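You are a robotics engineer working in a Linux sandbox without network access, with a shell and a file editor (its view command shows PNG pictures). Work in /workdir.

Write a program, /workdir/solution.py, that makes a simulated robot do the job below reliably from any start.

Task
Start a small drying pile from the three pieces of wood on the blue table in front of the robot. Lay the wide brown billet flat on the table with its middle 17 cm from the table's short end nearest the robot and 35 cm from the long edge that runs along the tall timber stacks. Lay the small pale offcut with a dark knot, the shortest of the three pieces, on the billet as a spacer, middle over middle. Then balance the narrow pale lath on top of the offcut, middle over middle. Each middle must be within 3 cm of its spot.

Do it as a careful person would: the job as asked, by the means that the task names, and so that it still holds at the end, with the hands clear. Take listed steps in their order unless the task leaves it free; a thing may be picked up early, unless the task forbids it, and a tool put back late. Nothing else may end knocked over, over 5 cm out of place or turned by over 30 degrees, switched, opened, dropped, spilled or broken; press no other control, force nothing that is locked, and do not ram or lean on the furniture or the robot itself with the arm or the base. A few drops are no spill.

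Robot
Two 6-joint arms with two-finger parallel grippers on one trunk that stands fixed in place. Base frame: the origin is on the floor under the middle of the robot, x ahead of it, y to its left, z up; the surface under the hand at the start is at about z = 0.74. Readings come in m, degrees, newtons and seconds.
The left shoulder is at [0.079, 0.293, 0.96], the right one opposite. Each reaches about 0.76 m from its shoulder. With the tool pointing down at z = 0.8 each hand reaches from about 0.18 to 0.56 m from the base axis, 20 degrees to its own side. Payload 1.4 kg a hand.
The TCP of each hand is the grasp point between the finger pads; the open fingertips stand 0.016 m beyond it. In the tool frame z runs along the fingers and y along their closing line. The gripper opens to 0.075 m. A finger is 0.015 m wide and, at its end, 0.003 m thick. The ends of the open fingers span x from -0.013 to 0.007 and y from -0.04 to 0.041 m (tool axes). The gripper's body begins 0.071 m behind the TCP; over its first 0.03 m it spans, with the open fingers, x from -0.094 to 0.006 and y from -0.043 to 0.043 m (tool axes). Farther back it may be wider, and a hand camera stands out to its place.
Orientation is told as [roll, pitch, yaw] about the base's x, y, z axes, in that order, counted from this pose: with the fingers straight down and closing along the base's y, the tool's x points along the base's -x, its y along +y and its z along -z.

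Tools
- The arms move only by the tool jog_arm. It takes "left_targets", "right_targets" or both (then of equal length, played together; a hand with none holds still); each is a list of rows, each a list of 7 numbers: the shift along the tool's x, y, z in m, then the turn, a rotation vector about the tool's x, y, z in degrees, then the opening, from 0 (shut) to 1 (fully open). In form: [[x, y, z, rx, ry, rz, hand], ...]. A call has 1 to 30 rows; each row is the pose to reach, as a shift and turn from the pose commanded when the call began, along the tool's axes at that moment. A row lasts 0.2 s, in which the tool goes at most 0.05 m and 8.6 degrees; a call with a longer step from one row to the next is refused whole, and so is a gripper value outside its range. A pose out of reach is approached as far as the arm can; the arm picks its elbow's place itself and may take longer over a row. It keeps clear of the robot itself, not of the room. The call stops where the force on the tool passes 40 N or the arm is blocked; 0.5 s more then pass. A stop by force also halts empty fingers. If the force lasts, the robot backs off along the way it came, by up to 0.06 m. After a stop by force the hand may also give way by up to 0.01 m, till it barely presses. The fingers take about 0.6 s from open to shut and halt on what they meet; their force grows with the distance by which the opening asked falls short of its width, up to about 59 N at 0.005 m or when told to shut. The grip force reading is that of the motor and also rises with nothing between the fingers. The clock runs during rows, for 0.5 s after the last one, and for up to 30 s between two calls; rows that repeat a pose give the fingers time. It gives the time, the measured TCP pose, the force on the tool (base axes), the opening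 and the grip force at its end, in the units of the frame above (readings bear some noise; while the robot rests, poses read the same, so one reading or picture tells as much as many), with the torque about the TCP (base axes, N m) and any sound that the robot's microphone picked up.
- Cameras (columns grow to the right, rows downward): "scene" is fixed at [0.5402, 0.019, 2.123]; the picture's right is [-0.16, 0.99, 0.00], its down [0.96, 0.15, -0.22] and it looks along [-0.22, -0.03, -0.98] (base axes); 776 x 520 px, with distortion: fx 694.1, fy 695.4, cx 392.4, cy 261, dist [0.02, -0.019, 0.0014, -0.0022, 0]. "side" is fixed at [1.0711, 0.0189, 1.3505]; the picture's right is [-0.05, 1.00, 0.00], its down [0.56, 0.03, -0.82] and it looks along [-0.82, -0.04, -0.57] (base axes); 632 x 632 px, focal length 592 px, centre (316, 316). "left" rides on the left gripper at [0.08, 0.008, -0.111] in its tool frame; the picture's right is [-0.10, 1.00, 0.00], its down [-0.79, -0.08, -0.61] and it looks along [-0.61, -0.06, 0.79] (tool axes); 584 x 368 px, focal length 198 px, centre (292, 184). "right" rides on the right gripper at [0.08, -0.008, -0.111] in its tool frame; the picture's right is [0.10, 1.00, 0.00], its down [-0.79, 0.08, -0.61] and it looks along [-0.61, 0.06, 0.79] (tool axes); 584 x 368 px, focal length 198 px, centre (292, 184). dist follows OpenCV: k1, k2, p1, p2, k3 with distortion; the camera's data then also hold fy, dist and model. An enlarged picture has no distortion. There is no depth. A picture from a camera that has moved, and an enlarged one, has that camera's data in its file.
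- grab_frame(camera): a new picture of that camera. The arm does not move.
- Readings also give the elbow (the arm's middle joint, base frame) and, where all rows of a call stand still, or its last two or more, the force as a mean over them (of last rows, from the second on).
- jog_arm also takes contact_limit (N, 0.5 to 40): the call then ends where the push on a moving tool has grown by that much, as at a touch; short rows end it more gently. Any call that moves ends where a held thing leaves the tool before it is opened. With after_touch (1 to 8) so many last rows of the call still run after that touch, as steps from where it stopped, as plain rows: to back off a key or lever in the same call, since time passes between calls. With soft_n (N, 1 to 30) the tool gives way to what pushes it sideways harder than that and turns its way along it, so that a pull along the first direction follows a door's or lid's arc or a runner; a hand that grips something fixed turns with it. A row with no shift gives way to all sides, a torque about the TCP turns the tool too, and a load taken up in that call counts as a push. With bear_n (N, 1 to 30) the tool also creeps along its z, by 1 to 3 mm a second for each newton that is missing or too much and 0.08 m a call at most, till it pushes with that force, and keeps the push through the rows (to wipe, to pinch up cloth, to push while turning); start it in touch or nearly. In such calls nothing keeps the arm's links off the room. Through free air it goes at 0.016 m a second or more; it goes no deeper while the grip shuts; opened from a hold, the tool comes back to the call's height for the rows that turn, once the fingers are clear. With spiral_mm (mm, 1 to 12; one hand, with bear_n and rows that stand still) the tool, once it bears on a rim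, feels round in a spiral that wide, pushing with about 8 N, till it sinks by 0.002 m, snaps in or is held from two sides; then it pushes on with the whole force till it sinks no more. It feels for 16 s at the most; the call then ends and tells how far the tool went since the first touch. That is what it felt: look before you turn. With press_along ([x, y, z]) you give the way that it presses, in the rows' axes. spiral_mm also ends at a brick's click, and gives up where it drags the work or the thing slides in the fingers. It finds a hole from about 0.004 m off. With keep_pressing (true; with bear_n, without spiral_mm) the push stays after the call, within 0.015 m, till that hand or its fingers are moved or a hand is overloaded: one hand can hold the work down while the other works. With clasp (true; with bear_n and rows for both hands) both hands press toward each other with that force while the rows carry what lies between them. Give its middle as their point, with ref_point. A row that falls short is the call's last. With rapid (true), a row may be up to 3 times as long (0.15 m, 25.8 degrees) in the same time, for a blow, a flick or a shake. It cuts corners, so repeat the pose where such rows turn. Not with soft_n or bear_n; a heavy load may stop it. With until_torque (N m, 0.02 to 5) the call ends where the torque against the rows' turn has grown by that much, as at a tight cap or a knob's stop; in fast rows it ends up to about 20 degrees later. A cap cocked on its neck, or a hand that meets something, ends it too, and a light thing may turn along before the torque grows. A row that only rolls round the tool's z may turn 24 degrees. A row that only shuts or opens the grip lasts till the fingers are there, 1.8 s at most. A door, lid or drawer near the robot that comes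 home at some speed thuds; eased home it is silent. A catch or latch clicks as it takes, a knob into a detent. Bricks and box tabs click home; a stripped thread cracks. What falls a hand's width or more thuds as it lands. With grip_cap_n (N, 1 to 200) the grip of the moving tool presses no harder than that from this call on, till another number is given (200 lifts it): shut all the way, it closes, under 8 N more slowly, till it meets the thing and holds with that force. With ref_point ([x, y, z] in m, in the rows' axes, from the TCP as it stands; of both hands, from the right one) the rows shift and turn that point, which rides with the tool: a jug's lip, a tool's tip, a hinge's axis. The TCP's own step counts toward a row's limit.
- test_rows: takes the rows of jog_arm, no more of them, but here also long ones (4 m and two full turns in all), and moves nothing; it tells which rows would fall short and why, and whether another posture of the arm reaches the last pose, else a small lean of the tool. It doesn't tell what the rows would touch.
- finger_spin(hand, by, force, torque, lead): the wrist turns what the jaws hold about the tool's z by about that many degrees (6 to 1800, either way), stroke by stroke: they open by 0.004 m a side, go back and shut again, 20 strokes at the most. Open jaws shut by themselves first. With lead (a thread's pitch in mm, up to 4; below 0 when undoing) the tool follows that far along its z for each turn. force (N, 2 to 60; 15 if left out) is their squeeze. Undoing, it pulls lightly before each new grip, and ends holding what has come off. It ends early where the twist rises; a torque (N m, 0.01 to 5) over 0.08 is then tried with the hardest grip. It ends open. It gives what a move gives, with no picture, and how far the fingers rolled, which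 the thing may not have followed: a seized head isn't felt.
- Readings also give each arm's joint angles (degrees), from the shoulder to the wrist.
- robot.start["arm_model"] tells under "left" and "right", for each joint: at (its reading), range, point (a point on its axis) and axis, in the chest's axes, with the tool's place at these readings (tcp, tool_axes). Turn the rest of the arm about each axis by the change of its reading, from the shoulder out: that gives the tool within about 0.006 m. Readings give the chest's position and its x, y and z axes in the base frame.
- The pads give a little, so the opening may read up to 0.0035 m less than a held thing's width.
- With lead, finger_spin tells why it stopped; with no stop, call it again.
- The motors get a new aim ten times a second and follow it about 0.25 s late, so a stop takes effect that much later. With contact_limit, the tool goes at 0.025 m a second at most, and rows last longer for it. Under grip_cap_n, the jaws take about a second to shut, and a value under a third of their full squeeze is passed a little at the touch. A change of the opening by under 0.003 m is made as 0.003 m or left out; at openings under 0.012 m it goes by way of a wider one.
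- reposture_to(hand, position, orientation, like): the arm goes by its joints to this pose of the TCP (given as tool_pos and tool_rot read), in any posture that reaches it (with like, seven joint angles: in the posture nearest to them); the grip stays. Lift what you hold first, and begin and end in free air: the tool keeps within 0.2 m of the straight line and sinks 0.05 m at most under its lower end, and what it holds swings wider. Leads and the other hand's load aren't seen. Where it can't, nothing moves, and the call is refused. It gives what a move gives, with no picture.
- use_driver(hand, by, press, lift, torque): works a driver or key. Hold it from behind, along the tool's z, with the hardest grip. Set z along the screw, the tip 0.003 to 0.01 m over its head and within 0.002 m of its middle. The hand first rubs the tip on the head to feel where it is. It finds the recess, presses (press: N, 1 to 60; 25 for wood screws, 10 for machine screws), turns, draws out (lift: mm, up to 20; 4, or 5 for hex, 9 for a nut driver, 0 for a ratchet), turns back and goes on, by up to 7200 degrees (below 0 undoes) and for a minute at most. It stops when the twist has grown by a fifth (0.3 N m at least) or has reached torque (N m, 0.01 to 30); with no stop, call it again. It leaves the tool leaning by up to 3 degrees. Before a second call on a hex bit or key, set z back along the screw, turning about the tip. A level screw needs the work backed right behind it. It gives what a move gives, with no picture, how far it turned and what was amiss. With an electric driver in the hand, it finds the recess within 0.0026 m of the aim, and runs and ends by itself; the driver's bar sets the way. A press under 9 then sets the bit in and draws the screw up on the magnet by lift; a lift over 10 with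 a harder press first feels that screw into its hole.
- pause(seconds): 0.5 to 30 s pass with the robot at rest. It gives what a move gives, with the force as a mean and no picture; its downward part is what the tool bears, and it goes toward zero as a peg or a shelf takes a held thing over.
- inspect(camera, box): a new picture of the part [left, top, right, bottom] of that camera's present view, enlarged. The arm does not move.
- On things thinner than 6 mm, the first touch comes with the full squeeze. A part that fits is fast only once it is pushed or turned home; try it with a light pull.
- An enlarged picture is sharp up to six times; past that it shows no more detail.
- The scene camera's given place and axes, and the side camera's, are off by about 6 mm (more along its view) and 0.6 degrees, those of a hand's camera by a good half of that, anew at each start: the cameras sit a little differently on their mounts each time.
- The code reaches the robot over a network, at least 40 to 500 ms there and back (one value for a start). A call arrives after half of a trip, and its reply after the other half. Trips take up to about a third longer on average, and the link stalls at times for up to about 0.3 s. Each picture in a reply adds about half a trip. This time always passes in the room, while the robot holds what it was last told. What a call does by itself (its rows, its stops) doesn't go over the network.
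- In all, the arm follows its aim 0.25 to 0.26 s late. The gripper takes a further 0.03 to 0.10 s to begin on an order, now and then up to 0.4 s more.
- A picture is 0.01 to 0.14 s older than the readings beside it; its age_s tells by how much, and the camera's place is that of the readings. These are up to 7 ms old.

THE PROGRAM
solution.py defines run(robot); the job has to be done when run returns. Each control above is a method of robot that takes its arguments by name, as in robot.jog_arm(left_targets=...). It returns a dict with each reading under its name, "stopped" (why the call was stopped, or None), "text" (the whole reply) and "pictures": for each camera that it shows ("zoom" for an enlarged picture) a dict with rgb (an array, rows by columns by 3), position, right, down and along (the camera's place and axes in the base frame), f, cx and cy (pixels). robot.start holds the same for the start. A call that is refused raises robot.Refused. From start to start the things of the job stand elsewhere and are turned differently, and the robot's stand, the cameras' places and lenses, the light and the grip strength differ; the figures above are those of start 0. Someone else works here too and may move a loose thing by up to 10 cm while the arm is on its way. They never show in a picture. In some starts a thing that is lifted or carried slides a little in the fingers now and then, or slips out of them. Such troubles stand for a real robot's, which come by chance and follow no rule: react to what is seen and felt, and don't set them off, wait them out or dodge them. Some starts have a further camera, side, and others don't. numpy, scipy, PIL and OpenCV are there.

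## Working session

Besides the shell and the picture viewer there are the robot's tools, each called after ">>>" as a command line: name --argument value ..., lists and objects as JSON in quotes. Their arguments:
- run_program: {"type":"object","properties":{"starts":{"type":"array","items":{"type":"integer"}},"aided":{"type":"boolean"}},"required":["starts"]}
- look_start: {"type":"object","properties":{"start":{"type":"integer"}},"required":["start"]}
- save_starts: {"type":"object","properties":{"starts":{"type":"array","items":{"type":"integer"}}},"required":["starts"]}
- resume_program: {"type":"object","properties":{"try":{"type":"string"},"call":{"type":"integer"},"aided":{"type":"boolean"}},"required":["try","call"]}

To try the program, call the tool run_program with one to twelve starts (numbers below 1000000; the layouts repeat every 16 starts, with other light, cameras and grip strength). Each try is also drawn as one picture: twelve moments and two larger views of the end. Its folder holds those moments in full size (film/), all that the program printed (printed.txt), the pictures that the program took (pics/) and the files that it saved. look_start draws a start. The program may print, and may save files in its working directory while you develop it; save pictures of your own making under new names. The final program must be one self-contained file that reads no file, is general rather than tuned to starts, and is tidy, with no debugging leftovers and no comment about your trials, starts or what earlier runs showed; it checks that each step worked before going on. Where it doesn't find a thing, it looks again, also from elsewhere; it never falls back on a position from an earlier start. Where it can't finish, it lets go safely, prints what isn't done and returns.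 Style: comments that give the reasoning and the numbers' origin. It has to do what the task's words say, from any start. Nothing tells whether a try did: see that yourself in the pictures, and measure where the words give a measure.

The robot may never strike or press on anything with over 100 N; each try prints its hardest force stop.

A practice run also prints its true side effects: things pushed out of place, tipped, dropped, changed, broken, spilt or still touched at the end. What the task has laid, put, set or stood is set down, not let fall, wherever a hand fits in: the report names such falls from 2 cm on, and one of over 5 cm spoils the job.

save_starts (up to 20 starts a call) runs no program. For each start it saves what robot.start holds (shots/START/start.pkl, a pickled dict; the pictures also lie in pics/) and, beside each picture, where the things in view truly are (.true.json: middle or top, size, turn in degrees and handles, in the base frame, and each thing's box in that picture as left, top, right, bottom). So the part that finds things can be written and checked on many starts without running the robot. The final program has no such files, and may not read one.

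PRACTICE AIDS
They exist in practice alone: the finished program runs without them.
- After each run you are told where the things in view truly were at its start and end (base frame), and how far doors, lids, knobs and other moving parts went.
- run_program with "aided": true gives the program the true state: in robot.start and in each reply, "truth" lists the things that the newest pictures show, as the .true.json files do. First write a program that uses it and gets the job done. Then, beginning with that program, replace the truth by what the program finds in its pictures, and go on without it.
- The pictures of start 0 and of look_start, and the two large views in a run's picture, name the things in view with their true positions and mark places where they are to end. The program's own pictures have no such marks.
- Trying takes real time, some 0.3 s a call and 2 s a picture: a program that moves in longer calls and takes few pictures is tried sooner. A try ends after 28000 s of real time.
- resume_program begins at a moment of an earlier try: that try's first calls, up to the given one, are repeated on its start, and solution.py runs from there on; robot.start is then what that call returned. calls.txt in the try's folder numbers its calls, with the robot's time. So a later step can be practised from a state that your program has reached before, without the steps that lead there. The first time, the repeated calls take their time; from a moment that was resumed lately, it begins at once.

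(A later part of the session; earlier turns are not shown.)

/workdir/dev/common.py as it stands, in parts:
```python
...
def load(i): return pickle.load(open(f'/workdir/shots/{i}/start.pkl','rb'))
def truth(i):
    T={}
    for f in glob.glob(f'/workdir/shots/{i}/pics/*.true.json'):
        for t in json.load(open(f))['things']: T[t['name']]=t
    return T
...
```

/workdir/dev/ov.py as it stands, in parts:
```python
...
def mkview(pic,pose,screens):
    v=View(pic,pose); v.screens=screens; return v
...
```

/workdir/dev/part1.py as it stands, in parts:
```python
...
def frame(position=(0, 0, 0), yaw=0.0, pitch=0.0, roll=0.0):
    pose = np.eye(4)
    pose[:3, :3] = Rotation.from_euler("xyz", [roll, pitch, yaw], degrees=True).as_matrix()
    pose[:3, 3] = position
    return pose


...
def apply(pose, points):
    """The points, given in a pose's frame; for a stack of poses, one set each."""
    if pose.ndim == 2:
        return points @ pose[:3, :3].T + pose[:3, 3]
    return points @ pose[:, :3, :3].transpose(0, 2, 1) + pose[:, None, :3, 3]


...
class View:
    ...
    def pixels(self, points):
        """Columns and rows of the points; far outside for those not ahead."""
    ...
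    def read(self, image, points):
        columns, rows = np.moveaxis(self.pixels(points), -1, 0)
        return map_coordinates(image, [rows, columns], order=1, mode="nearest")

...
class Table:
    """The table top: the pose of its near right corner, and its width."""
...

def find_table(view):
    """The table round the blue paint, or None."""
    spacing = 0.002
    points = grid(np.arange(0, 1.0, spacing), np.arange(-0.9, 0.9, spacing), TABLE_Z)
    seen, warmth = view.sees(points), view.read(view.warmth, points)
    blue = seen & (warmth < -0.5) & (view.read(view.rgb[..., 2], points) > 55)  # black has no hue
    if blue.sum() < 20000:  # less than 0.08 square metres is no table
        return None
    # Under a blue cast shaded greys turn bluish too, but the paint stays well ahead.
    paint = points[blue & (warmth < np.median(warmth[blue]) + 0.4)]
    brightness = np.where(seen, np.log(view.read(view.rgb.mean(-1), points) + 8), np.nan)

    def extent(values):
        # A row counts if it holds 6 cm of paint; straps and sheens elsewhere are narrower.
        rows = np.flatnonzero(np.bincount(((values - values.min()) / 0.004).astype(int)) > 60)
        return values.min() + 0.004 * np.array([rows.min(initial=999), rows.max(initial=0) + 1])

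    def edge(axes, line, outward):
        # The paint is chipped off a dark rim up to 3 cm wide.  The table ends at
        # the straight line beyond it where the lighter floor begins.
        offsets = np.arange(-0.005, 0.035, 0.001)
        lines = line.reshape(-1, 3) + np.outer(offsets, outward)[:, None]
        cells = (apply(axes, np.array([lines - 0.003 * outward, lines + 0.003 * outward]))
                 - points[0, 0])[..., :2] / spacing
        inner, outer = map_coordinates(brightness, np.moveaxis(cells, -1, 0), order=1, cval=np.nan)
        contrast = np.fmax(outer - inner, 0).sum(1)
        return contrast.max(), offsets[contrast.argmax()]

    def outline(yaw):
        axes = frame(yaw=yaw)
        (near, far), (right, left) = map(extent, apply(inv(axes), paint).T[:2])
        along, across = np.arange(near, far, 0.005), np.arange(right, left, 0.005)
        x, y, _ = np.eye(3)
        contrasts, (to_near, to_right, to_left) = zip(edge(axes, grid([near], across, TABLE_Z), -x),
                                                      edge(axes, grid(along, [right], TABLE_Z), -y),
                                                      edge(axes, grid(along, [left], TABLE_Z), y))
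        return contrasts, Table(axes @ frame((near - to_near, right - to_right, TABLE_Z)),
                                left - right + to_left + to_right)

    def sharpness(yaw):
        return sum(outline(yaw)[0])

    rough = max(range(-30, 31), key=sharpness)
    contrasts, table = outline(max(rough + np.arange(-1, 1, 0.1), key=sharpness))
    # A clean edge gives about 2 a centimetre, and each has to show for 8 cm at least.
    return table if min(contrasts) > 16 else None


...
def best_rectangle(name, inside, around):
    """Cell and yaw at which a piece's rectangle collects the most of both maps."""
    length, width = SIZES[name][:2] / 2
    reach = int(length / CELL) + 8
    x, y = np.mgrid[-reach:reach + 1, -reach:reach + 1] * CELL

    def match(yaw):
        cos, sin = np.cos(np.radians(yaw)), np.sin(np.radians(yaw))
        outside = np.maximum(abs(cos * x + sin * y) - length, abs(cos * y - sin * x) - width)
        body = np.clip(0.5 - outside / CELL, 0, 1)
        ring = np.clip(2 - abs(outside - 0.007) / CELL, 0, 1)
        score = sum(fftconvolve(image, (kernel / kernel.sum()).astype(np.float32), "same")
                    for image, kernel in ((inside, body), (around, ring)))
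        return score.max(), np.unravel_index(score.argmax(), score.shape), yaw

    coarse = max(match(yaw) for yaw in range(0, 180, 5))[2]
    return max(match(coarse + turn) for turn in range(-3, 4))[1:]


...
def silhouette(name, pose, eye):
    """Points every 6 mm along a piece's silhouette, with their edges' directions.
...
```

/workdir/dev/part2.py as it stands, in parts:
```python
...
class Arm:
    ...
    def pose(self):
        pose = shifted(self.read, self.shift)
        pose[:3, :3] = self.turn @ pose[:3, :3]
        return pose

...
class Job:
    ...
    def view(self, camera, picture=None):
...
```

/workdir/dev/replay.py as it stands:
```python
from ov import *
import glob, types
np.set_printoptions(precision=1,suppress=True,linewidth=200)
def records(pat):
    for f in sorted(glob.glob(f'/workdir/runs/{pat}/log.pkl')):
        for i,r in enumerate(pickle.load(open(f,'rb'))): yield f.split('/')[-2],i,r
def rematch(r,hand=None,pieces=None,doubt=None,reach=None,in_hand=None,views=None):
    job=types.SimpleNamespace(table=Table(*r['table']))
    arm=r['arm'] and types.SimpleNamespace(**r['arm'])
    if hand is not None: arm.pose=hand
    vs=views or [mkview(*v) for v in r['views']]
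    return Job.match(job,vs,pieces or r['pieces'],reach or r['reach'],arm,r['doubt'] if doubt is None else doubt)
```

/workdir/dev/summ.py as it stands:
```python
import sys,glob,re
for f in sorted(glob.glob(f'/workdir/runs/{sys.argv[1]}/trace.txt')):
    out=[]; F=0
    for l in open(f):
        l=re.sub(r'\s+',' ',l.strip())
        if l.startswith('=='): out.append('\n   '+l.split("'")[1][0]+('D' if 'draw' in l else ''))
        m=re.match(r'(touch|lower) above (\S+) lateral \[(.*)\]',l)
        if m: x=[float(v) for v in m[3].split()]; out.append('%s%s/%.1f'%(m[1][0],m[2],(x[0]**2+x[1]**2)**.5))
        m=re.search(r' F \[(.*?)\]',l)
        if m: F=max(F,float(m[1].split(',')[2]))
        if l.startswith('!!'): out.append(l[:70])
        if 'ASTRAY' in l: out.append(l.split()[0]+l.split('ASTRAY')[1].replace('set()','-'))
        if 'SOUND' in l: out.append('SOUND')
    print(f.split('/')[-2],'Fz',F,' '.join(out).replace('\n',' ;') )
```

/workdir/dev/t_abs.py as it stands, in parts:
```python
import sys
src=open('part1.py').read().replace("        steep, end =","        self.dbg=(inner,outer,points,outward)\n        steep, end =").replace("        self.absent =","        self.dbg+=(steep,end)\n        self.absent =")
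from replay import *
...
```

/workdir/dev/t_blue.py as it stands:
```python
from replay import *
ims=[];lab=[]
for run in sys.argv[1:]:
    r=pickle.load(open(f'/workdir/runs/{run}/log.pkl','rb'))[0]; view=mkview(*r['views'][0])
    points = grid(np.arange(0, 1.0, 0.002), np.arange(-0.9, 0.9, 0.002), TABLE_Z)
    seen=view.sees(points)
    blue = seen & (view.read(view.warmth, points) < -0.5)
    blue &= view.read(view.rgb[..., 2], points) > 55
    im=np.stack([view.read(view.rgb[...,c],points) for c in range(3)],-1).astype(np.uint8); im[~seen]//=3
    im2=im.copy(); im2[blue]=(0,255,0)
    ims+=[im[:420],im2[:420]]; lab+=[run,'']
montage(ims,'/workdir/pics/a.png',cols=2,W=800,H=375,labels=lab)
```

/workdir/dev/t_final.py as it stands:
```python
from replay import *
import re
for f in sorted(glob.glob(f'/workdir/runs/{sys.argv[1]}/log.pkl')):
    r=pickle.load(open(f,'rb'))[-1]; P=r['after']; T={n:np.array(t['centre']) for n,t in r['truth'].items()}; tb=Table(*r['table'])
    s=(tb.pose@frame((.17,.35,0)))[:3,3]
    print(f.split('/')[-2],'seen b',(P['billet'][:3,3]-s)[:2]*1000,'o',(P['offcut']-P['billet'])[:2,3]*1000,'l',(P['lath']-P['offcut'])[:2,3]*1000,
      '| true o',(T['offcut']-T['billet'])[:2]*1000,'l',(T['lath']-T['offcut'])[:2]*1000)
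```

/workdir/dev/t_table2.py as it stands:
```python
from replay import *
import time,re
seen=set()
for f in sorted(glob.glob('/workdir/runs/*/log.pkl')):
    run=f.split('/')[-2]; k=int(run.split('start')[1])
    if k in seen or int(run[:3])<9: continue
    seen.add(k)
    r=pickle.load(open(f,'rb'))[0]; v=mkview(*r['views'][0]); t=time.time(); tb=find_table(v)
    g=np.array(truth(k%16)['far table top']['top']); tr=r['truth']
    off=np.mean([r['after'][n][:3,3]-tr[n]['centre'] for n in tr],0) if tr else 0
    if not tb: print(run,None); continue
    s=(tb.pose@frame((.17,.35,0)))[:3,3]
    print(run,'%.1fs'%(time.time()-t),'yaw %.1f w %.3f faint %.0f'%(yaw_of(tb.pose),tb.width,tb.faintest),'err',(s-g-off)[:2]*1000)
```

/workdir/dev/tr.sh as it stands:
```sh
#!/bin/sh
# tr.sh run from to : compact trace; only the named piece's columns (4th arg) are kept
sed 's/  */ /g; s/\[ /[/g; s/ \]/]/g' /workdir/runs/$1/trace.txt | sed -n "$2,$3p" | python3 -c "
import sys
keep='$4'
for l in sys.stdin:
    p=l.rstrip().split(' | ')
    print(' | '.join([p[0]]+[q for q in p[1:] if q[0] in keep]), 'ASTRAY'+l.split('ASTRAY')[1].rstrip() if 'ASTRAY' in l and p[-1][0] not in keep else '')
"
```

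```bash
cd /workdir/dev && python3 summ.py '014*'; python3 t_final.py '014*'; sed -i 's/ faint %.0f//; s/,tb.faintest//; s/int(run\[:3\])<9/int(run[:3])<int(sys.argv[1])/' t_table2.py; python3 t_table2.py 14; ./tr.sh 014_start5004 1 48 b | cut -c1-200 | grep -v "^ jog [0-9.]* . 2 "
```

```text
014_start1000 Fz 6.3  ;   b l0.3/2.2 l0.8/0.9 t-3.6/1.0  ;   o l-1.9/0.5 l-1.2/0.8 t2.1/0.6  ;   l l1.4/1.0 l-0.1/2.5 t-0.2/2.1  ;   l l-0.5/1.8 l0.5/0.8 t-0.0/0.9
014_start10009 Fz 12.6  ;   bD t-2.5/0.9 look#5 [{'billet'}]  ;   b l1.0/2.9 l0.1/3.7 t-1.7/1.6  ;   o l-1.3/0.5 l0.7/1.3 t1.2/1.0  ;   l l-2.3/2.3 l1.4/0.3 t0.4/0.3
014_start11010 Fz 4.8  ;   b l-0.0/0.6 l-0.6/2.1 t3.2/2.0  ;   o l1.2/2.2 l-0.8/2.5 t-1.6/0.9  ;   l l-0.4/0.7 l-2.0/2.2 t1.4/0.6
014_start12011 Fz 10.5  ;   bD t-2.9/1.9  ;   b l-0.6/3.3 l0.2/0.9 t-8.5/0.8  ;   o l-2.9/3.4 l-4.7/4.0 t0.7/0.7  ;   l l0.4/0.9 l0.4/0.5 t3.2/1.7
014_start2001 Fz 5.1  ;   b l-1.7/0.4 l0.4/0.6 t-0.9/0.6  ;   o l-1.0/0.7 l0.1/1.6 t-0.3/0.4  ;   l l-2.5/1.7 l-1.9/0.5 t0.0/0.8
014_start3002 Fz 5.2  ;   b l0.8/2.1 l0.8/0.9 t-2.4/1.1  ;   o l-3.6/3.2 l1.1/0.7 t0.1/1.1  ;   l l-1.3/1.7 l-4.6/1.6 t-1.0/2.0
014_start4003 Fz 12.7  ;   l l0.5/1.8 l0.6/0.5 t4.1/0.2  ;   bD t-0.1/1.8  ;   b l-0.1/0.6 l0.6/0.6 t-2.6/0.1  ;   o l0.9/0.4 l-3.1/15.7 t-2.4/1.1  ;   l l0.9/0.9 l0.5/1.0 t3.8/2.6
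014_start5004 Fz 5.1  ;   b l-3.4/0.9 l1.1/0.1 t0.1/1.1  ;   o l-1.4/2.5 l0.0/1.9 t-0.5/1.0  ;   l l-1.6/1.4 l-1.3/2.3 t3.6/0.6
014_start6005 Fz 5.7  ;   b l0.7/0.3 l1.1/0.5 t-1.9/1.8  ;   o l-3.2/2.4 l1.4/1.9 t0.6/2.3  ;   l l1.0/0.1 l-1.5/0.2 t-0.1/0.5
014_start7006 Fz 4.5  ;   b l0.6/1.7 l-2.3/2.2 t-4.3/1.5  ;   o l-1.5/1.1 l0.1/2.5 t1.4/0.6  ;   l l-2.0/2.6 l-0.8/0.6 t0.9/1.0
014_start8007 Fz 5.8  ;   b l-2.5/3.2 l-3.4/3.3 t-4.1/0.5  ;   o l-1.2/0.0 l1.3/1.0 t1.9/1.0  ;   l l1.4/1.7 l-2.0/1.3 t4.6/1.9
014_start9008 Fz 12.1  ;   bD t-2.9/0.6  ;   b l-1.7/0.6 l-1.1/0.1 t-2.4/0.2  ;   o l-0.0/0.2 l-1.3/0.9 t2.3/1.0  ;   l l0.8/0.2 l-3.6/2.8 t-0.1/1.4
014_start1000 seen b [-1.2 -2.5] o [ 2.5 -4.1] l [-3.5  1.8] | true o [ 3. -6.] l [-4.  2.]
014_start10009 seen b [ 3.8 -0.9] o [4.6 5.1] l [-8.5  2.6] | true o [6. 5.] l [1. 6.]
014_start11010 seen b [-0.2  0.9] o [ 0.2 -0.7] l [0.3 1.2] | true o [ 0. -1.] l [0. 2.]
014_start12011 seen b [ 0.1 -5.1] o [1.9 1.7] l [1.3 4.4] | true o [2. 0.] l [1. 4.]
014_start2001 seen b [ 2.4 -0.4] o [-0.8 -1. ] l [0.8 0.8] | true o [ 0. -1.] l [1. 1.]
014_start3002 seen b [1.6 1.3] o [ 2.3 -0.9] l [2.2 1.9] | true o [ 2. -1.] l [2. 2.]
014_start4003 seen b [ 2.5 -0.8] o [ 0.3 -0.4] l [3.2 3. ] | true o [ 1. -1.] l [2. 3.]
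014_start5004 seen b [0.4 0.4] o [-0.6  0.6] l [2.3 4.4] | true o [-1.  0.] l [3. 5.]
014_start6005 seen b [-0.2 -5.5] o [ 4.6 -0.2] l [ 0.8 -3. ] | true o [ 4. -1.] l [ 0. -3.]
014_start7006 seen b [ 2.2 -2.9] o [ 3. -5.] l [-1.   1.6] | true o [ 2. -5.] l [-3.  2.]
014_start8007 seen b [ 3.3 -0.9] o [ 2.7 -8.3] l [2.3 2.7] | true o [ 3. -9.] l [2. 3.]
014_start9008 seen b [-1.9  0.1] o [-1.6 -8.1] l [1.5 3.8] | true o [-2. -8.] l [1. 4.]
014_start1000 5.8s yaw -0.0 w 0.680 err [3.1 5.5]
014_start10009 2.7s yaw -0.2 w 0.681 err [4.4 6.1]
014_start11010 4.1s yaw 0.7 w 0.688 err [0.5 3.2]
014_start12011 2.3s yaw 0.6 w 0.678 err [2.  7.1]
014_start2001 4.1s yaw 0.2 w 0.684 err [3.7 5.3]
014_start3002 3.8s yaw -0.0 w 0.682 err [2.1 7. ]
014_start4003 2.7s yaw 0.2 w 0.683 err [2.8 5.5]
014_start5004 4.0s yaw 0.3 w 0.707 err [  1.5 -18.3]
014_start6005 4.2s yaw 0.2 w 0.686 err [0.3 3.5]
014_start7006 4.6s yaw 0.7 w 0.680 err [2.9 6.9]
014_start8007 2.5s yaw -0.7 w 0.681 err [1.4 5.4]
014_start9008 3.4s yaw 0.4 w 0.680 err [1.8 7.5]
 jog 4.8 l 14 [65. 448.8 -13.4] [-0.5 0.2 29.8 1.] -> [259.2 530.3 930.] [0.4, 0.1, -30.0] F [-2.7, -1.5, -1.5] w 0.075 0.0 
 jog 7.2 r 9 [126.9 -221. 11.1] [0.2 0.4 -29.5 1.] -> [260.4 -531.7 929.9] [0.2, 0.2, 29.9] F [0.7, -1.5, -0.3] w 0.075 0.1 
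look#0 | b [263.2 -16. 749.] [0. 0. 90.2] err [2.2 25. 0.] tilt 0 
look#1 l dhand [3.2 27. -3.6] [3.8 -0.6 -1.4] drift [3.2 27. -3.6] [3.8 -0.6 -1.4] | b [263. -17.6 749.] [-0. -0. 90.3] err [2. 23.4 0.] tilt 0 
look#2 r dhand [-2. 22.5 -2.5] [4.3 0.4 2.4] drift [-2. 22.5 -2.5] [4.3 0.4 2.4] | b [264.1 -17.5 749.] [-0. -0. 89.8] err [3.1 23.5 -0.] tilt 0 
== carry ('billet', 'right', 0, 0, 0) cost 0.3 [373.8 -73.3 749.] 90 
 jog 18.8 r 14 [-250.2 424.9 68.] [2.9 3.6 -57.9 1.] -> [261.7 -38.7 863.1] [-0.6, 4.1, 87.7] F [-3.7, -6.4, -0.2] w 0.075 0.1 
look#3 r dhand [0.6 0. -5.1] [-1.5 -0.1 -0.] drift [-1.4 22.5 -7.6] [2.8 0.3 2.4] | b [263.3 -15.8 749.] [0. -0. 90.2] err [2.3 25.2 0.] tilt 0 
 jog 21.4 r 5 [-4.9 -1. 61.] [-0.2 -1.3 -0.1 1.] -> [267.6 -34.2 803.8] [-1.0, 2.5, 87.9] F [-1.2, 0.0, 1.8] w 0.075 0.1 
look#4 r dhand [2.7 0. 1.7] [-0.3 -0.1 0.] drift [1.3 22.6 -5.9] [2.5 0.3 2.5] | b [263.1 -15.9 749.] [0. -0. 90.2] err [2.1 25.1 0.] tilt 0 
 jog 23.6 r 3 [4.3 7.4 4.1] [-0.7 -0. 0.1 1.] -> [259.4 -41.5 795.9] [-0.1, 3.2, 88.0] F [1.1, 1.8, -0.6] w 0.075 0.0 
 lower above -3.4 lateral [-0.5 -0.7] 
look#5 r dhand [3. 0. 3.4] [-0.2 0. 0.] drift [4.3 22.6 -2.5] [2.3 0.3 2.5] | b [263.1 -16. 749.] [0. -0. 90.2] err [2.1 25. -0.] tilt 0 
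 jog 37.5 r 5 [1.2 0.1 -25.] [0. 0. 0. 0.] -> [257.6 -44.5 775.5] [0.7, 3.4, 88.0] F [0.0, 2.1, -5.1] w 0.0657 52.8 
 jog 38.8 r 3 [-3.7 -2.3 -12.4] [0.5 -0.7 -0. 0.] -> [259.2 -40. 786.7] [0.3, 3.1, 87.8] F [-0.3, 0.2, -4.8] w 0.0657 51.9 
look#6 r dhand [0.9 -0.1 1.] [-0.1 0. -0.1] drift [5.2 22.5 -1.5] [2.2 0.3 2.4] | b [266. -16.7 774.3] [0.7 -0.9 89.7] err [2. 24.3 2.3] tilt 0 
 jog 42.7 r 11 [52. -109.8 2.6] [0.7 0.9 -0.6 0.] -> [368.2 -93.7 794.4] [-0.8, 2.3, 88.3] F [-4.0, -4.0, -1.8] w 0.0657 51.6 
look#7 r dhand [-2.2 0.5 -0.4] [0.1 0. 0.3] drift [3. 23. -1.9] [2.3 0.3 2.7] | b [372.8 -67. 781.] [-0.5 -3.1 90.5] err [2.8 23. -0.] tilt 2 
 jog 44.8 r 3 [5.4 -1.1 4.2] [-0.5 3.1 0.2 0.] -> [370.1 -98.2 790.5] [-0.1, 5.5, 88.2] F [-4.9, -3.6, -2.0] w 0.0657 52.4 
 lower above 1.1 lateral [-0.1 0.] 
look#8 r dhand [0. 0. -0.] [0. 0. 0.1] drift [3.1 23. -1.9] [2.3 0.3 2.8] | b [375.3 -73.2 762.5] [-0. -0.2 90.3] err [2.3 23.8 0.5] tilt 1 
 touch above 0.1 lateral [0.9 0.7] 
 jog 60.8 r 6 [3.6 -0. -34.8] [-0. -0. 0. 1.] -> [365.1 -105.7 791.] [1.1, 7.2, 88.3] F [-0.7, 1.3, -1.4] w 0.075 0.1 
 jog 64.5 r 15 [464.4 96.4 -81.5] [-1.3 -5.2 61. 1.] -> [254.7 -549.6 936.2] [-2.6, 0.0, 26.8] F [-2.5, 3.3, -1.3] w 0.075 0.0 
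look#9 | b [374.4 -72.8 749.] [0. -0. 89.8] err [2.4 24.2 -0.] tilt 0 
== carry ('offcut', 'left', 0, 0, 0) cost 1.8 [374.4 -72.8 769.5] -150 
```

```bash
cd /workdir/dev && python3 t_blue.py 014_start5004 014_start10009; n=$(grep -n "== carry ('offcut'" ../runs/014_start4003/trace.txt | head -1 | cut -d: -f1); ./tr.sh 014_start4003 $((n+17)) $((n+44)) o | cut -c1-200;  python3 - <<'EOF'
import pickle
print(len(pickle.load(open('/workdir/runs/014_start10009/log.pkl','rb'))))
EOF
./tr.sh 014_start10009 135 170 l | cut -c1-200
```

```text
 jog 208.9 l 2 [0. 0. 0.] [0. 0. 0. 0.] -> [257.8 169.1 759.7] [-1.1, 17.1, 2.7] F [-0.4, 0.8, 1.5] w 0.0474 51.6 
 jog 210.9 l 5 [7.4 -0.5 -23.9] [0. -0. 0. 0.] -> [255.4 170.1 777.5] [-0.8, 17.7, 2.7] F [0.9, 0.3, -2.3] w 0.0474 51.5 
look#23 l dhand [-0.7 -0. 0.4] [0. -0. -0.2] drift [6.8 4.7 3.6] [0.8 0.7 -3.1] | o [263.1 174.6 770.5] [-0. 0.7 -0.1] err [4.1 -1.4 1.5] tilt 1 
 jog 219.5 l 30 [-44.7 -149.9 -37.1] [-25.1 -0.5 76.9 0.] -> [319.2 20.4 807.1] [0.6, 15.9, -77.0] F [-3.9, 5.7, -0.5] w 0.0474 50.6 
 jog 226.4 l 30 [-157.6 30.6 -47.4] [-25.5 0. 79.8 0.] -> [382.8 -130. 804.] [1.0, 17.7, -160.8] F [1.6, -0.8, -1.0] w 0.0474 50.6 
look#24 l dhand [10.8 1.9 -8.5] [3. 0.2 0.4] drift [17.6 6.6 -4.8] [3.8 1. -2.7] | o [399.7 -121.4 778.4] [-2.9 -1.6 -163.6] err [10.7 0.6 -0.6] tilt 6 
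 lower above -3.1 lateral [15. 4.5] 
look#25 l dhand [0.4 -0.8 -0.1] [0.2 0.1 -0.] drift [18. 5.8 -5.] [4.1 1.1 -2.7] | o [400.2 -121.8 776.1] [-3.2 -2.2 -163.6] err [11.2 0.2 -1.9] tilt 6 
 jog 231.6 l 4 [-16.5 -1.8 -1.1] [-3.4 2.3 0. 0.] -> [369.2 -132.3 797.] [3.9, 20.5, -161.1] F [4.1, -7.3, -1.3] w 0.0474 50.7 
 jog 232.9 l 2 [-2.6 -0.8 3.3] [-0.4 -0.3 -0.4 0.] -> [368.9 -132.5 796.6] [4.1, 20.5, -160.6] F [3.6, -7.9, -0.3] w 0.0474 50.9 
 jog 234.3 l 2 [-2.3 -0.9 3.4] [-0.4 -0.4 0.1 0.] -> [368.3 -132.4 796.3] [4.9, 20.9, -160.6] F [5.4, -10.0, -0.8] w 0.0474 51.0 
 jog 235.6 l 2 [-1.8 -0.6 3.6] [0.4 -0.8 0. 0.] -> [368.6 -132. 795.4] [4.8, 20.8, -160.6] F [-0.5, -0.3, 2.4] w 0.0474 51.4 
 jog 236.9 l 2 [-2.2 -0.3 3.4] [0.3 -0.7 0. 0.] -> [368. -132.9 795.7] [4.9, 20.3, -160.6] F [-2.2, 5.8, 0.9] w 0.0474 51.4 
 jog 238.4 l 2 [-1.3 -1. 3.7] [0.4 -0.2 0.1 0.] -> [368.6 -132.8 795.6] [4.6, 20.1, -160.7] F [1.4, -2.6, 1.7] w 0.0474 50.9 
 jog 239.7 l 2 [-1.9 -1.1 3.5] [0.1 0. -0. 0.] -> [368. -133.2 795.2] [4.6, 20.3, -160.7] F [0.0, -2.8, 3.5] w 0.0474 51.1 
 jog 241.2 l 3 [2.8 0.6 -7.5] [0. 0. -0. 0.] -> [368. -133.3 795.7] [4.6, 20.3, -160.7] F [1.1, -2.1, 1.9] w 0.0474 50.9 
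 touch above -2.4 lateral [0.2 -1.1] 
 jog 242.7 l 2 [0. 0. 0.] [0. 0. 0. 1.] -> [365.3 -134.5 793.3] [4.7, 19.0, -160.7] F [0.8, 0.4, 1.2] w 0.0751 0.1 
 jog 244.8 l 6 [11.4 2.7 -33.] [-0. -0. 0. 1.] -> [363.3 -130.3 814.1] [2.7, 18.8, -161.4] F [-1.6, 5.4, -0.9] w 0.0751 0.0 
 jog 250.4 l 23 [127.8 -654.3 -115.1] [21.4 -11.1 -133.7 1.] -> [243.2 522.9 928.7] [-3.8, -3.4, -27.5] F [-1.6, -2.3, -0.3] w 0.0751 0.1 
look#26 | o [386.5 -127.1 769.5] [-0. -0. -164.8] err [10.5 -1.1 -0.5] tilt 0 
== carry ('lath', 'right', 0, 180, 0) cost 0.4 [386.5 -127.1 792.] -90 
 jog 254.4 r 11 [-379.9 60. 93.2] [-1.2 0.7 -60.5 1.] -> [535.6 -251. 863.] [0.0, -4.0, 93.6] F [-8.1, -0.9, -0.8] w 0.0751 0.0 
look#27 r dhand [-1.9 5.6 1.3] [0.6 2.3 -0.3] drift [7.2 -4.1 1.1] [-3.1 1.8 -4.] | o [386.5 -127. 769.5] [0. 0. -164.8] err [10.5 -1. -0.5] tilt 0 
 jog 258.1 r 5 [10.3 -0.2 65.5] [1.9 0.9 -0.7 1.] -> [536.2 -255.8 797.4] [-1.7, -3.6, 94.9] F [-0.2, 0.8, 0.9] w 0.0751 0.0 
look#28 r dhand [0.2 1.4 0.1] [0.1 0.4 0.1] drift [7.4 -2.7 1.2] [-3. 2.2 -3.9] | o [386.3 -126.9 769.5] [0. -0. -164.9] err [10.3 -0.9 -0.5] tilt 0 
 jog 261.0 r 2 [3. 0.6 3.8] [0.6 0.6 0.7 1.] -> [536.3 -258.9 792.] [-2.2, -2.9, 94.6] F [2.6, 1.1, 1.4] w 0.0751 0.1 
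 jog 262.3 r 2 [0.6 -1.2 4.] [0.1 -0. 0.4 1.] -> [536.3 -259.2 790.] [-2.1, -2.9, 94.0] F [-5.6, -0.3, 1.8] w 0.0751 0.0 
28
 jog 192.8 r 5 [-0.4 -1.5 -25.] [-0. -0. -0. 0.] -> [338.2 -366.7 773.2] [-3.2, 0.0, 0.5] F [-0.3, 0.1, -3.6] w 0.0395 50.8 
 jog 194.2 r 3 [-5.5 -0.8 -8.2] [0.2 -0.9 -0. 0.] -> [343.8 -366.9 781.1] [-3.4, -0.5, 0.7] F [0.0, -0.3, -3.7] w 0.0395 51.2 
look#24 r dhand [-0.8 -0.4 0.8] [0.2 -0.1 0.] drift [-14.5 -6.1 1.7] [3.6 1. -0.2] | l [333.6 -373. 776.9] [0.2 0.6 0.4] err [-12.4 -8. 1.9] tilt 0 
 jog 202.3 r 30 [7. 210.8 -52.6] [0.5 -0.3 -80.3 0.] -> [337.1 -153.5 825.7] [-2.5, 2.9, 80.3] F [-2.3, -1.7, -0.2] w 0.0395 50.8 
 jog 205.3 r 11 [-76.4 14.7 -4.8] [-0.1 0. -28.7 0.] -> [334.4 -77.3 825.5] [-0.2, 3.9, 109.1] F [-3.3, -5.4, -0.7] w 0.0395 51.4 
look#25 r dhand [-0.1 -8. -6.8] [-0.6 0.6 -0.3] drift [-14.7 -14. -5.1] [3. 1.6 -0.6] | l [321.7 -88.1 816.4] [0.2 0.9 108.8] err [-12.3 -6.1 0.4] tilt 3 
 jog 208.0 r 4 [-16.5 2.9 2.9] [0.2 -0.9 -0.6 0.] -> [327.1 -63.1 821.] [-0.5, 3.4, 110.0] F [-1.7, -2.6, -1.9] w 0.0395 50.9 
 jog 209.2 r 2 [-1.7 -1.9 3.9] [0. -0.5 0.3 0.] -> [327.8 -61.4 818.4] [-0.6, 3.0, 109.8] F [-2.3, -2.0, 0.0] w 0.0395 50.9 
 jog 210.3 r 2 [-0.3 -0.6 4.] [-0.1 -0.1 0.1 0.] -> [328.3 -60.8 814.8] [-0.6, 3.0, 109.8] F [-1.0, -1.7, -0.9] w 0.0395 50.4 
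 lower above 1.4 lateral [-0.1 0.3] 
look#26 r dhand [0.1 -0. 0.] [-0.1 0. -0.1] drift [-14.6 -14.1 -5.] [3. 1.7 -0.6] | l [316.3 -72.3 805.6] [-0. 1.9 109.6] err [-11.7 -6.3 0.6] tilt 3 
 jog 212.6 r 2 [0.3 2.2 4.] [-0. -1.9 0.2 0.] -> [326.2 -60.1 807.7] [-0.3, 1.1, 109.8] F [1.3, 1.7, -1.6] w 0.0395 51.1 
 jog 213.8 r 2 [0.8 -2.2 4.] [0.3 -0.1 0.2 0.] -> [329.3 -59.5 806.4] [-0.9, 0.7, 109.5] F [-1.1, -0.2, -0.3] w 0.0395 51.1 
 jog 215.0 r 2 [0.3 1. 4.] [-0.3 0.3 -0.2 0.] -> [328.5 -60.6 803.2] [-0.8, 0.9, 109.5] F [-2.6, -0.3, -0.2] w 0.0395 50.7 
 jog 216.2 r 2 [-0.5 -0.2 4.] [-0.2 0.1 -0.1 0.] -> [328.5 -59.9 802.1] [-0.8, 0.9, 109.5] F [-2.6, -2.5, 2.2] w 0.0395 51.1 
 jog 217.4 r 2 [0.2 0.1 4.] [-0.2 0.1 -0.1 0.] -> [328.7 -59.9 801.9] [-0.8, 0.9, 109.6] F [-2.8, -0.8, 4.0] w 0.0395 50.8 
 jog 218.7 r 2 [0.1 0.3 4.] [-0.2 0.1 -0. 0.] -> [328.8 -59.7 801.6] [-0.9, 0.9, 109.7] F [-2.4, -1.9, 5.8] w 0.0395 50.9 
 jog 220.2 r 3 [0.1 -0.1 -8.] [-0. -0. 0. 0.] -> [328.9 -60.1 802.1] [-0.8, 1.0, 109.7] F [-2.5, -2.1, 2.9] w 0.0395 50.8 
 touch above 0.4 lateral [0.3 0.] 
 jog 221.5 r 2 [0. 0. 0.] [0. 0. 0. 1.] -> [326.8 -62.5 802.8] [0.0, 1.4, 109.8] F [-2.5, -2.5, 2.5] w 0.0746 0.1 
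 jog 223.5 r 6 [0.9 0. -35.] [-0. -0. 0. 1.] -> [327. -62.9 826.8] [0.6, 1.7, 109.8] F [-0.7, -0.5, -2.6] w 0.0746 0.1 
 jog 227.1 r 14 [411.5 203.7 -93.9] [2.2 0.6 79.2 1.] -> [275.9 -515.2 937.9] [-3.7, -0.4, 30.7] F [0.4, 0.7, 0.1] w 0.0746 0.0 
look#27 | l [312.7 -73.7 792.] [0. 0. 109.2] err [-21.3 -9.7 -0.] tilt 0 
```

View /workdir/pics/a.png

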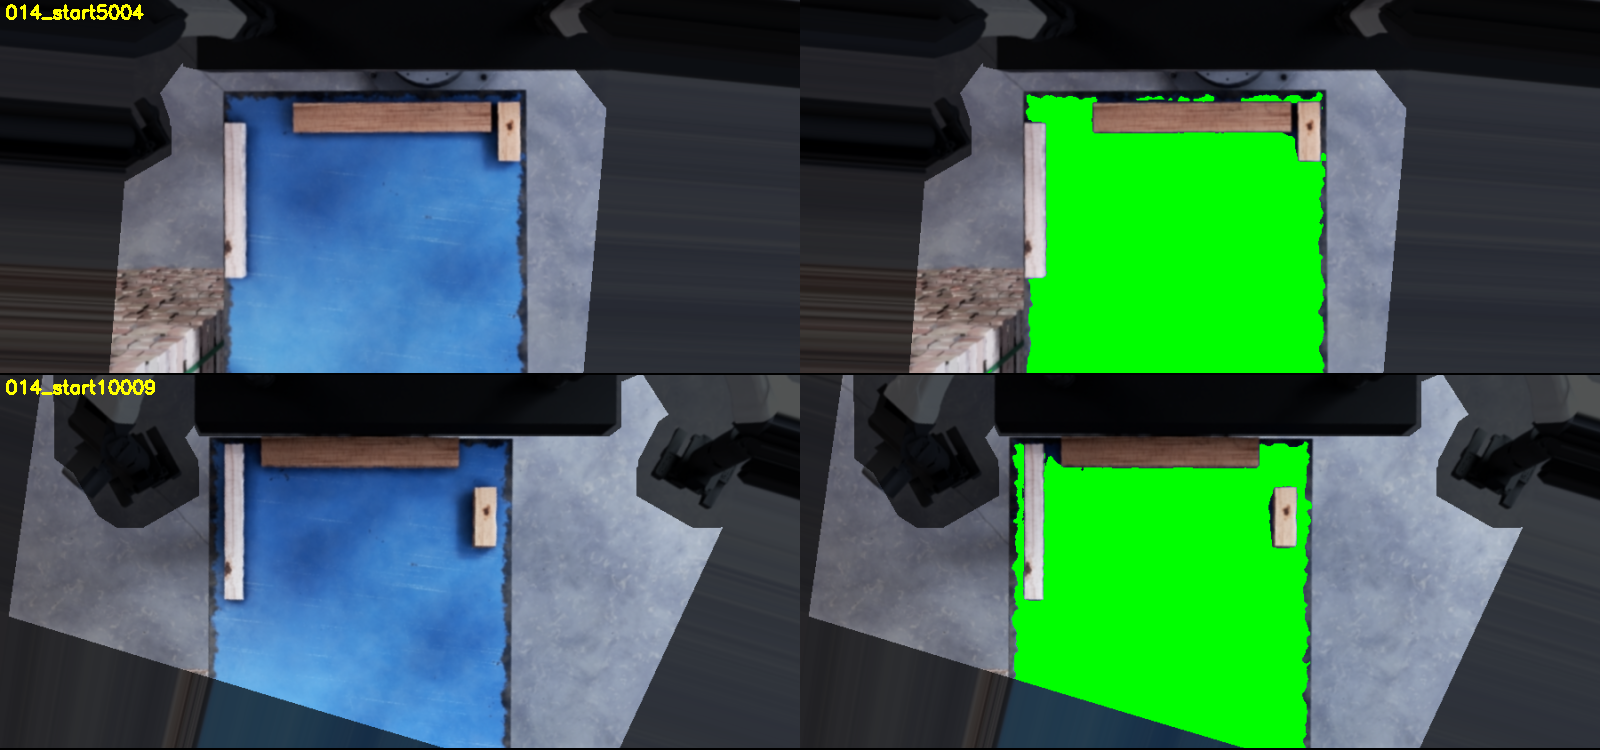

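```bash
cd /workdir/dev && cat > crop.py <<'EOF'
from ov import *
L=pickle.load(open(f'/workdir/runs/{sys.argv[1]}/log.pkl','rb')); r=L[int(sys.argv[2])]; k=int(sys.argv[3]); n=sys.argv[4]
pic,_,sc=r['views'][k]; v=mkview(pic,r['cams'][k],sc); S=5
im=cv2.resize(pic['rgb'],None,fx=S,fy=S,interpolation=cv2.INTER_CUBIC).copy()
for P,col in ((r['pieces'],(255,255,0)),(r['after'],(255,0,0))):
    for p in (v.pixels(apply(P[n],silhouette(n,P[n],v.eye)[0]))+.5)*S: cv2.circle(im,tuple(int(x) for x in p),1,col,-1)
c=(v.pixels(P[n][None,:3,3])[0]*S).astype(int)
cv2.imwrite('/workdir/pics/o.png',im[max(0,c[1]-450):c[1]+450,max(0,c[0]-650):c[0]+650,::-1])
EOF
python3 crop.py 014_start10009 27 0 lath
```

```text
(no output)
```

View /workdir/pics/o.png

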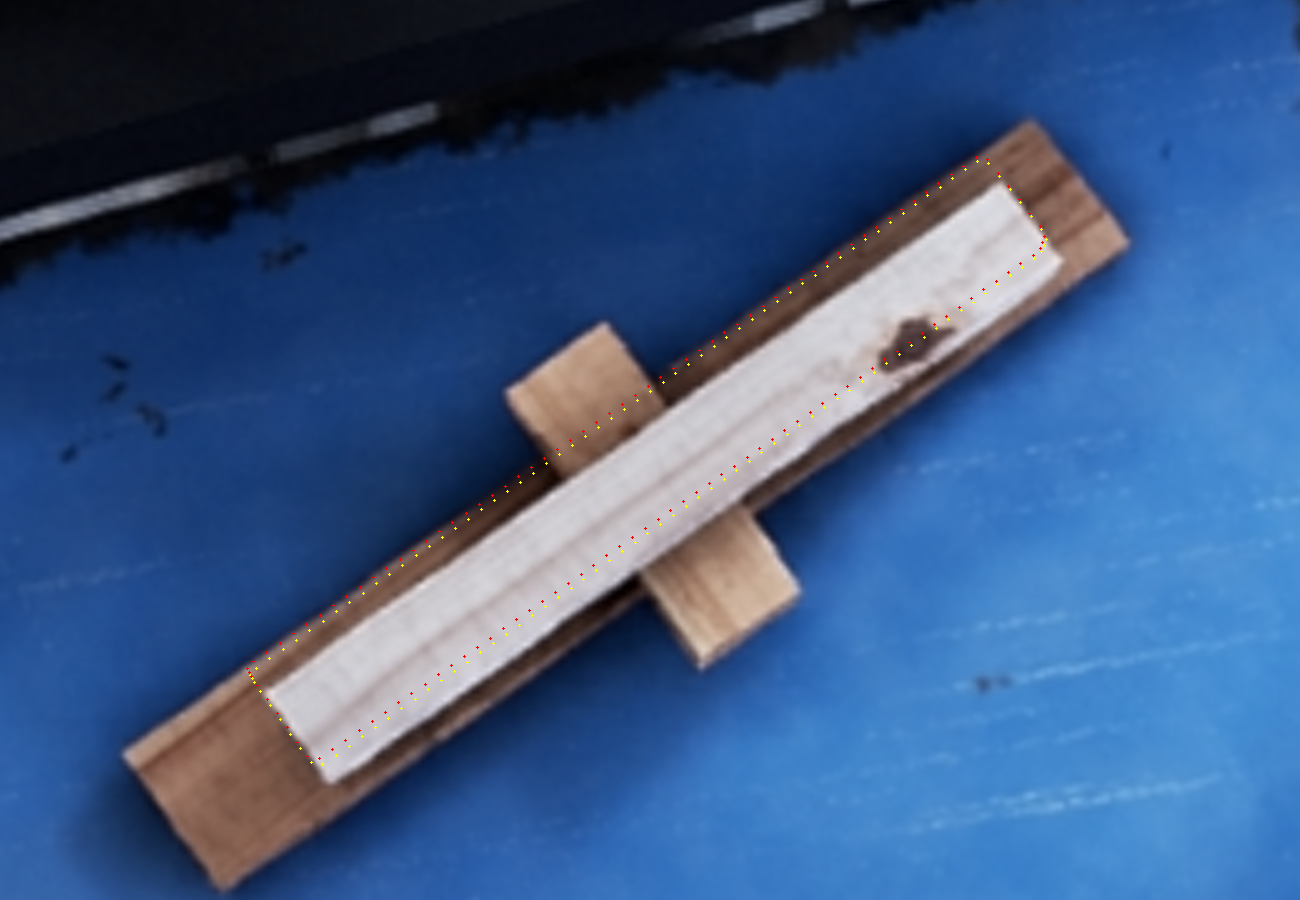

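```bash
cd /workdir/dev && cat > t_table3.py <<'EOF'
import sys
from replay import *
base=open('part1.py').read().replace("        return contrasts, Table(","        global DBG; DBG=(np.array(contrasts),np.array([to_near,to_right,to_left])*1000)\n        return contrasts, Table(").replace("range(-30, 31)","range(-3, 4)").replace("min(contrasts) > 16","True")
V={'now':base,
   'signed':base.replace("np.fmax(outer - inner, 0).sum(1)","np.nansum(outer - inner, 1)").replace("np.where(seen, np.log","np.where(seen & (view.read(view.wood, points) < 1.8), np.log").replace("-0.005, 0.035","-0.003, 0.025")}
seen=set(); R=[]
for f in sorted(glob.glob('/workdir/runs/*/log.pkl')):
    run=f.split('/')[-2]; k=int(run.split('start')[1])
    if k in seen or int(run[:3])<9: continue
    seen.add(k); R.append((run,k,pickle.load(open(f,'rb'))[0]))
G={}
for n,s in V.items(): G[n]={}; exec(s,G[n])
for run,k,r in R:
    v=mkview(*r['views'][0]); out=run
    g=np.array(truth(k%16)['far table top']['top']); tr=r['truth']
    off=np.mean([r['after'][n][:3,3]-tr[n]['centre'] for n in tr],0)
    for n in V:
        tb=G[n]['find_table'](v); s=(tb.pose@frame((.17,.35,0)))[:3,3]
        out+=' | %.3f %s c%s o%s'%(tb.width,((s-g-off)[:2]*1000).round().astype(int),G[n]['DBG'][0].round().astype(int),G[n]['DBG'][1].round().astype(int))
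    print(out)
EOF
python3 t_table3.py
```

```text
009_start0 | 0.682 [0 6] c[51 63 48] o[ 9 13  9] | 0.682 [0 6] c[46 62 47] o[ 9 13  9]
009_start3 | 0.680 [2 8] c[52 54 84] o[11 11  9] | 0.680 [2 8] c[42 54 84] o[11 11  9]
009_start8 | 0.682 [1 5] c[123  74  97] o[ 9 11  3] | 0.684 [1 3] c[112  56  97] o[ 9 13  3]
009_start9 | 0.684 [3 6] c[ 68 101 115] o[13  9  3] | 0.684 [1 6] c[ 64  91 115] o[15  9  3]
010_start1 | 0.684 [1 6] c[203  60  65] o[11  9 11] | 0.684 [1 6] c[203  53  65] o[11  9 11]
010_start10 | 0.688 [-1  4] c[26 74 83] o[10  9  7] | 0.689 [1 4] c[16 79 78] o[11 12  9]
010_start13 | 0.687 [0 2] c[92 50 88] o[ 5 10  9] | 0.686 [0 3] c[84 49 86] o[5 9 9]
010_start15 | 0.686 [-1  4] c[54 63 48] o[10  9  9] | 0.686 [-1  4] c[54 48 48] o[10  9  9]
010_start6 | 0.682 [4 6] c[145  71 107] o[ 9 11  7] | 0.682 [4 6] c[145  71 107] o[ 9 11  7]
011_start11 | 0.687 [0 3] c[166 111  95] o[10  7  8] | 0.687 [-1  2] c[162 107  95] o[10  7  8]
011_start12 | 0.677 [3 8] c[147  55 117] o[ 9 10  3] | 0.677 [3 8] c[147  47 117] o[ 9 10  3]
011_start14 | 0.684 [2 6] c[59 62 80] o[ 9 11  5] | 0.684 [2 6] c[50 60 78] o[ 9 11  5]
011_start2 | 0.688 [1 3] c[140  57  65] o[ 5 11  9] | 0.688 [1 3] c[135  57  65] o[ 5 11  9]
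011_start26 | 0.682 [3 5] c[38 69 35] o[11 11  7] | 0.681 [3 6] c[36 66 35] o[10 11 10]
011_start31 | 0.680 [4 7] c[67 54 57] o[13 11  9] | 0.680 [4 7] c[60 49 58] o[10 11  9]
011_start4 | 0.682 [3 5] c[81 59 68] o[ 5 13  5] | 0.680 [2 7] c[68 54 67] o[ 6 10  6]
011_start5 | 0.686 [0 4] c[97 73 43] o[ 6 11 15] | 0.687 [1 4] c[82 67 35] o[ 5 11 16]
012_start48 | 0.684 [2 4] c[60 53 57] o[10 12  8] | 0.684 [2 4] c[58 53 55] o[10 12  8]
012_start49 | 0.679 [3 8] c[198  61 115] o[11 10  5] | 0.679 [3 8] c[192  61 115] o[11 10  5]
012_start50 | 0.684 [0 5] c[131  68 100] o[7 9 3] | 0.684 [0 5] c[130  66 100] o[7 9 3]
012_start51 | 0.671 [ 6 13] c[49 52 59] o[13 11  8] | 0.671 [ 6 13] c[43 49 59] o[13 11  8]
012_start52 | 0.678 [2 8] c[90 60 49] o[ 9 13  9] | 0.678 [2 8] c[78 57 49] o[ 9 13  9]
012_start53 | 0.685 [1 4] c[83 73 31] o[ 6  8 13] | 0.684 [1 5] c[79 66 31] o[ 6  7 13]
012_start54 | 0.686 [1 4] c[146  65 104] o[13 12  6] | 0.686 [1 4] c[145  65 104] o[13 12  6]
012_start55 | 0.690 [0 2] c[122  58  51] o[ 9  8 10] | 0.691 [0 2] c[116  56  49] o[ 8  9 10]
012_start56 | 0.686 [2 4] c[115  78  86] o[ 7 11  7] | 0.686 [2 4] c[105  77  86] o[ 7 11  7]
012_start57 | 0.678 [3 7] c[95 73 59] o[15 13  9] | 0.678 [4 8] c[85 74 59] o[13 12 10]
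012_start58 | 0.685 [1 4] c[37 68 40] o[8 8 9] | 0.685 [1 4] c[37 63 40] o[8 8 9]
012_start59 | 0.678 [1 9] c[59 66 60] o[10  8 10] | 0.691 [ 2 -4] c[56 58 60] o[ 9 21 10]
013_start24 | 0.672 [6 8] c[106  64  86] o[ 5 11  5] | 0.672 [6 8] c[97 63 86] o[ 5 11  5]
013_start35 | 0.684 [2 4] c[50 51 60] o[13 10  6] | 0.685 [2 4] c[44 49 59] o[13 10  7]
013_start41 | 0.684 [2 5] c[93 66 58] o[15  5  7] | 0.700 [  2 -11] c[68 62 58] o[15 21  7]
014_start1000 | 0.680 [3 5] c[84 62 93] o[ 9 11  5] | 0.678 [3 7] c[73 60 93] o[9 9 5]
014_start10009 | 0.681 [4 6] c[77 78 97] o[14 12  9] | 0.681 [4 6] c[69 77 97] o[14 12  9]
014_start11010 | 0.688 [0 3] c[114  65  88] o[5 8 8] | 0.688 [0 3] c[110  63  88] o[5 8 8]
014_start12011 | 0.678 [2 7] c[88 72 44] o[13  7 15] | 0.678 [1 7] c[81 69 43] o[14  7 15]
014_start2001 | 0.684 [4 5] c[161  39  82] o[9 8 4] | 0.684 [4 5] c[159  39  82] o[9 8 4]
014_start3002 | 0.682 [2 7] c[39 74 41] o[13 11  7] | 0.682 [4 6] c[32 74 40] o[ 9 11 11]
014_start4003 | 0.683 [3 6] c[39 67 62] o[13 12 11] | 0.683 [3 6] c[36 64 62] o[13 12 11]
014_start5004 | 0.707 [  1 -18] c[135  41 111] o[ 8 32  7] | 0.684 [1 5] c[135  30 111] o[8 9 7]
014_start6005 | 0.686 [0 3] c[84 74 59] o[ 6 11  7] | 0.686 [0 3] c[70 72 59] o[ 6 11  7]
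014_start7006 | 0.680 [3 7] c[67 85 90] o[ 8 12  4] | 0.680 [3 7] c[56 84 87] o[ 8 12  4]
014_start8007 | 0.681 [1 5] c[151  70  29] o[ 9 12  9] | 0.681 [1 5] c[145  69  27] o[ 9 12  9]
014_start9008 | 0.680 [2 7] c[53 65 48] o[12  8  8] | 0.679 [3 8] c[47 62 45] o[10  9 10]
```

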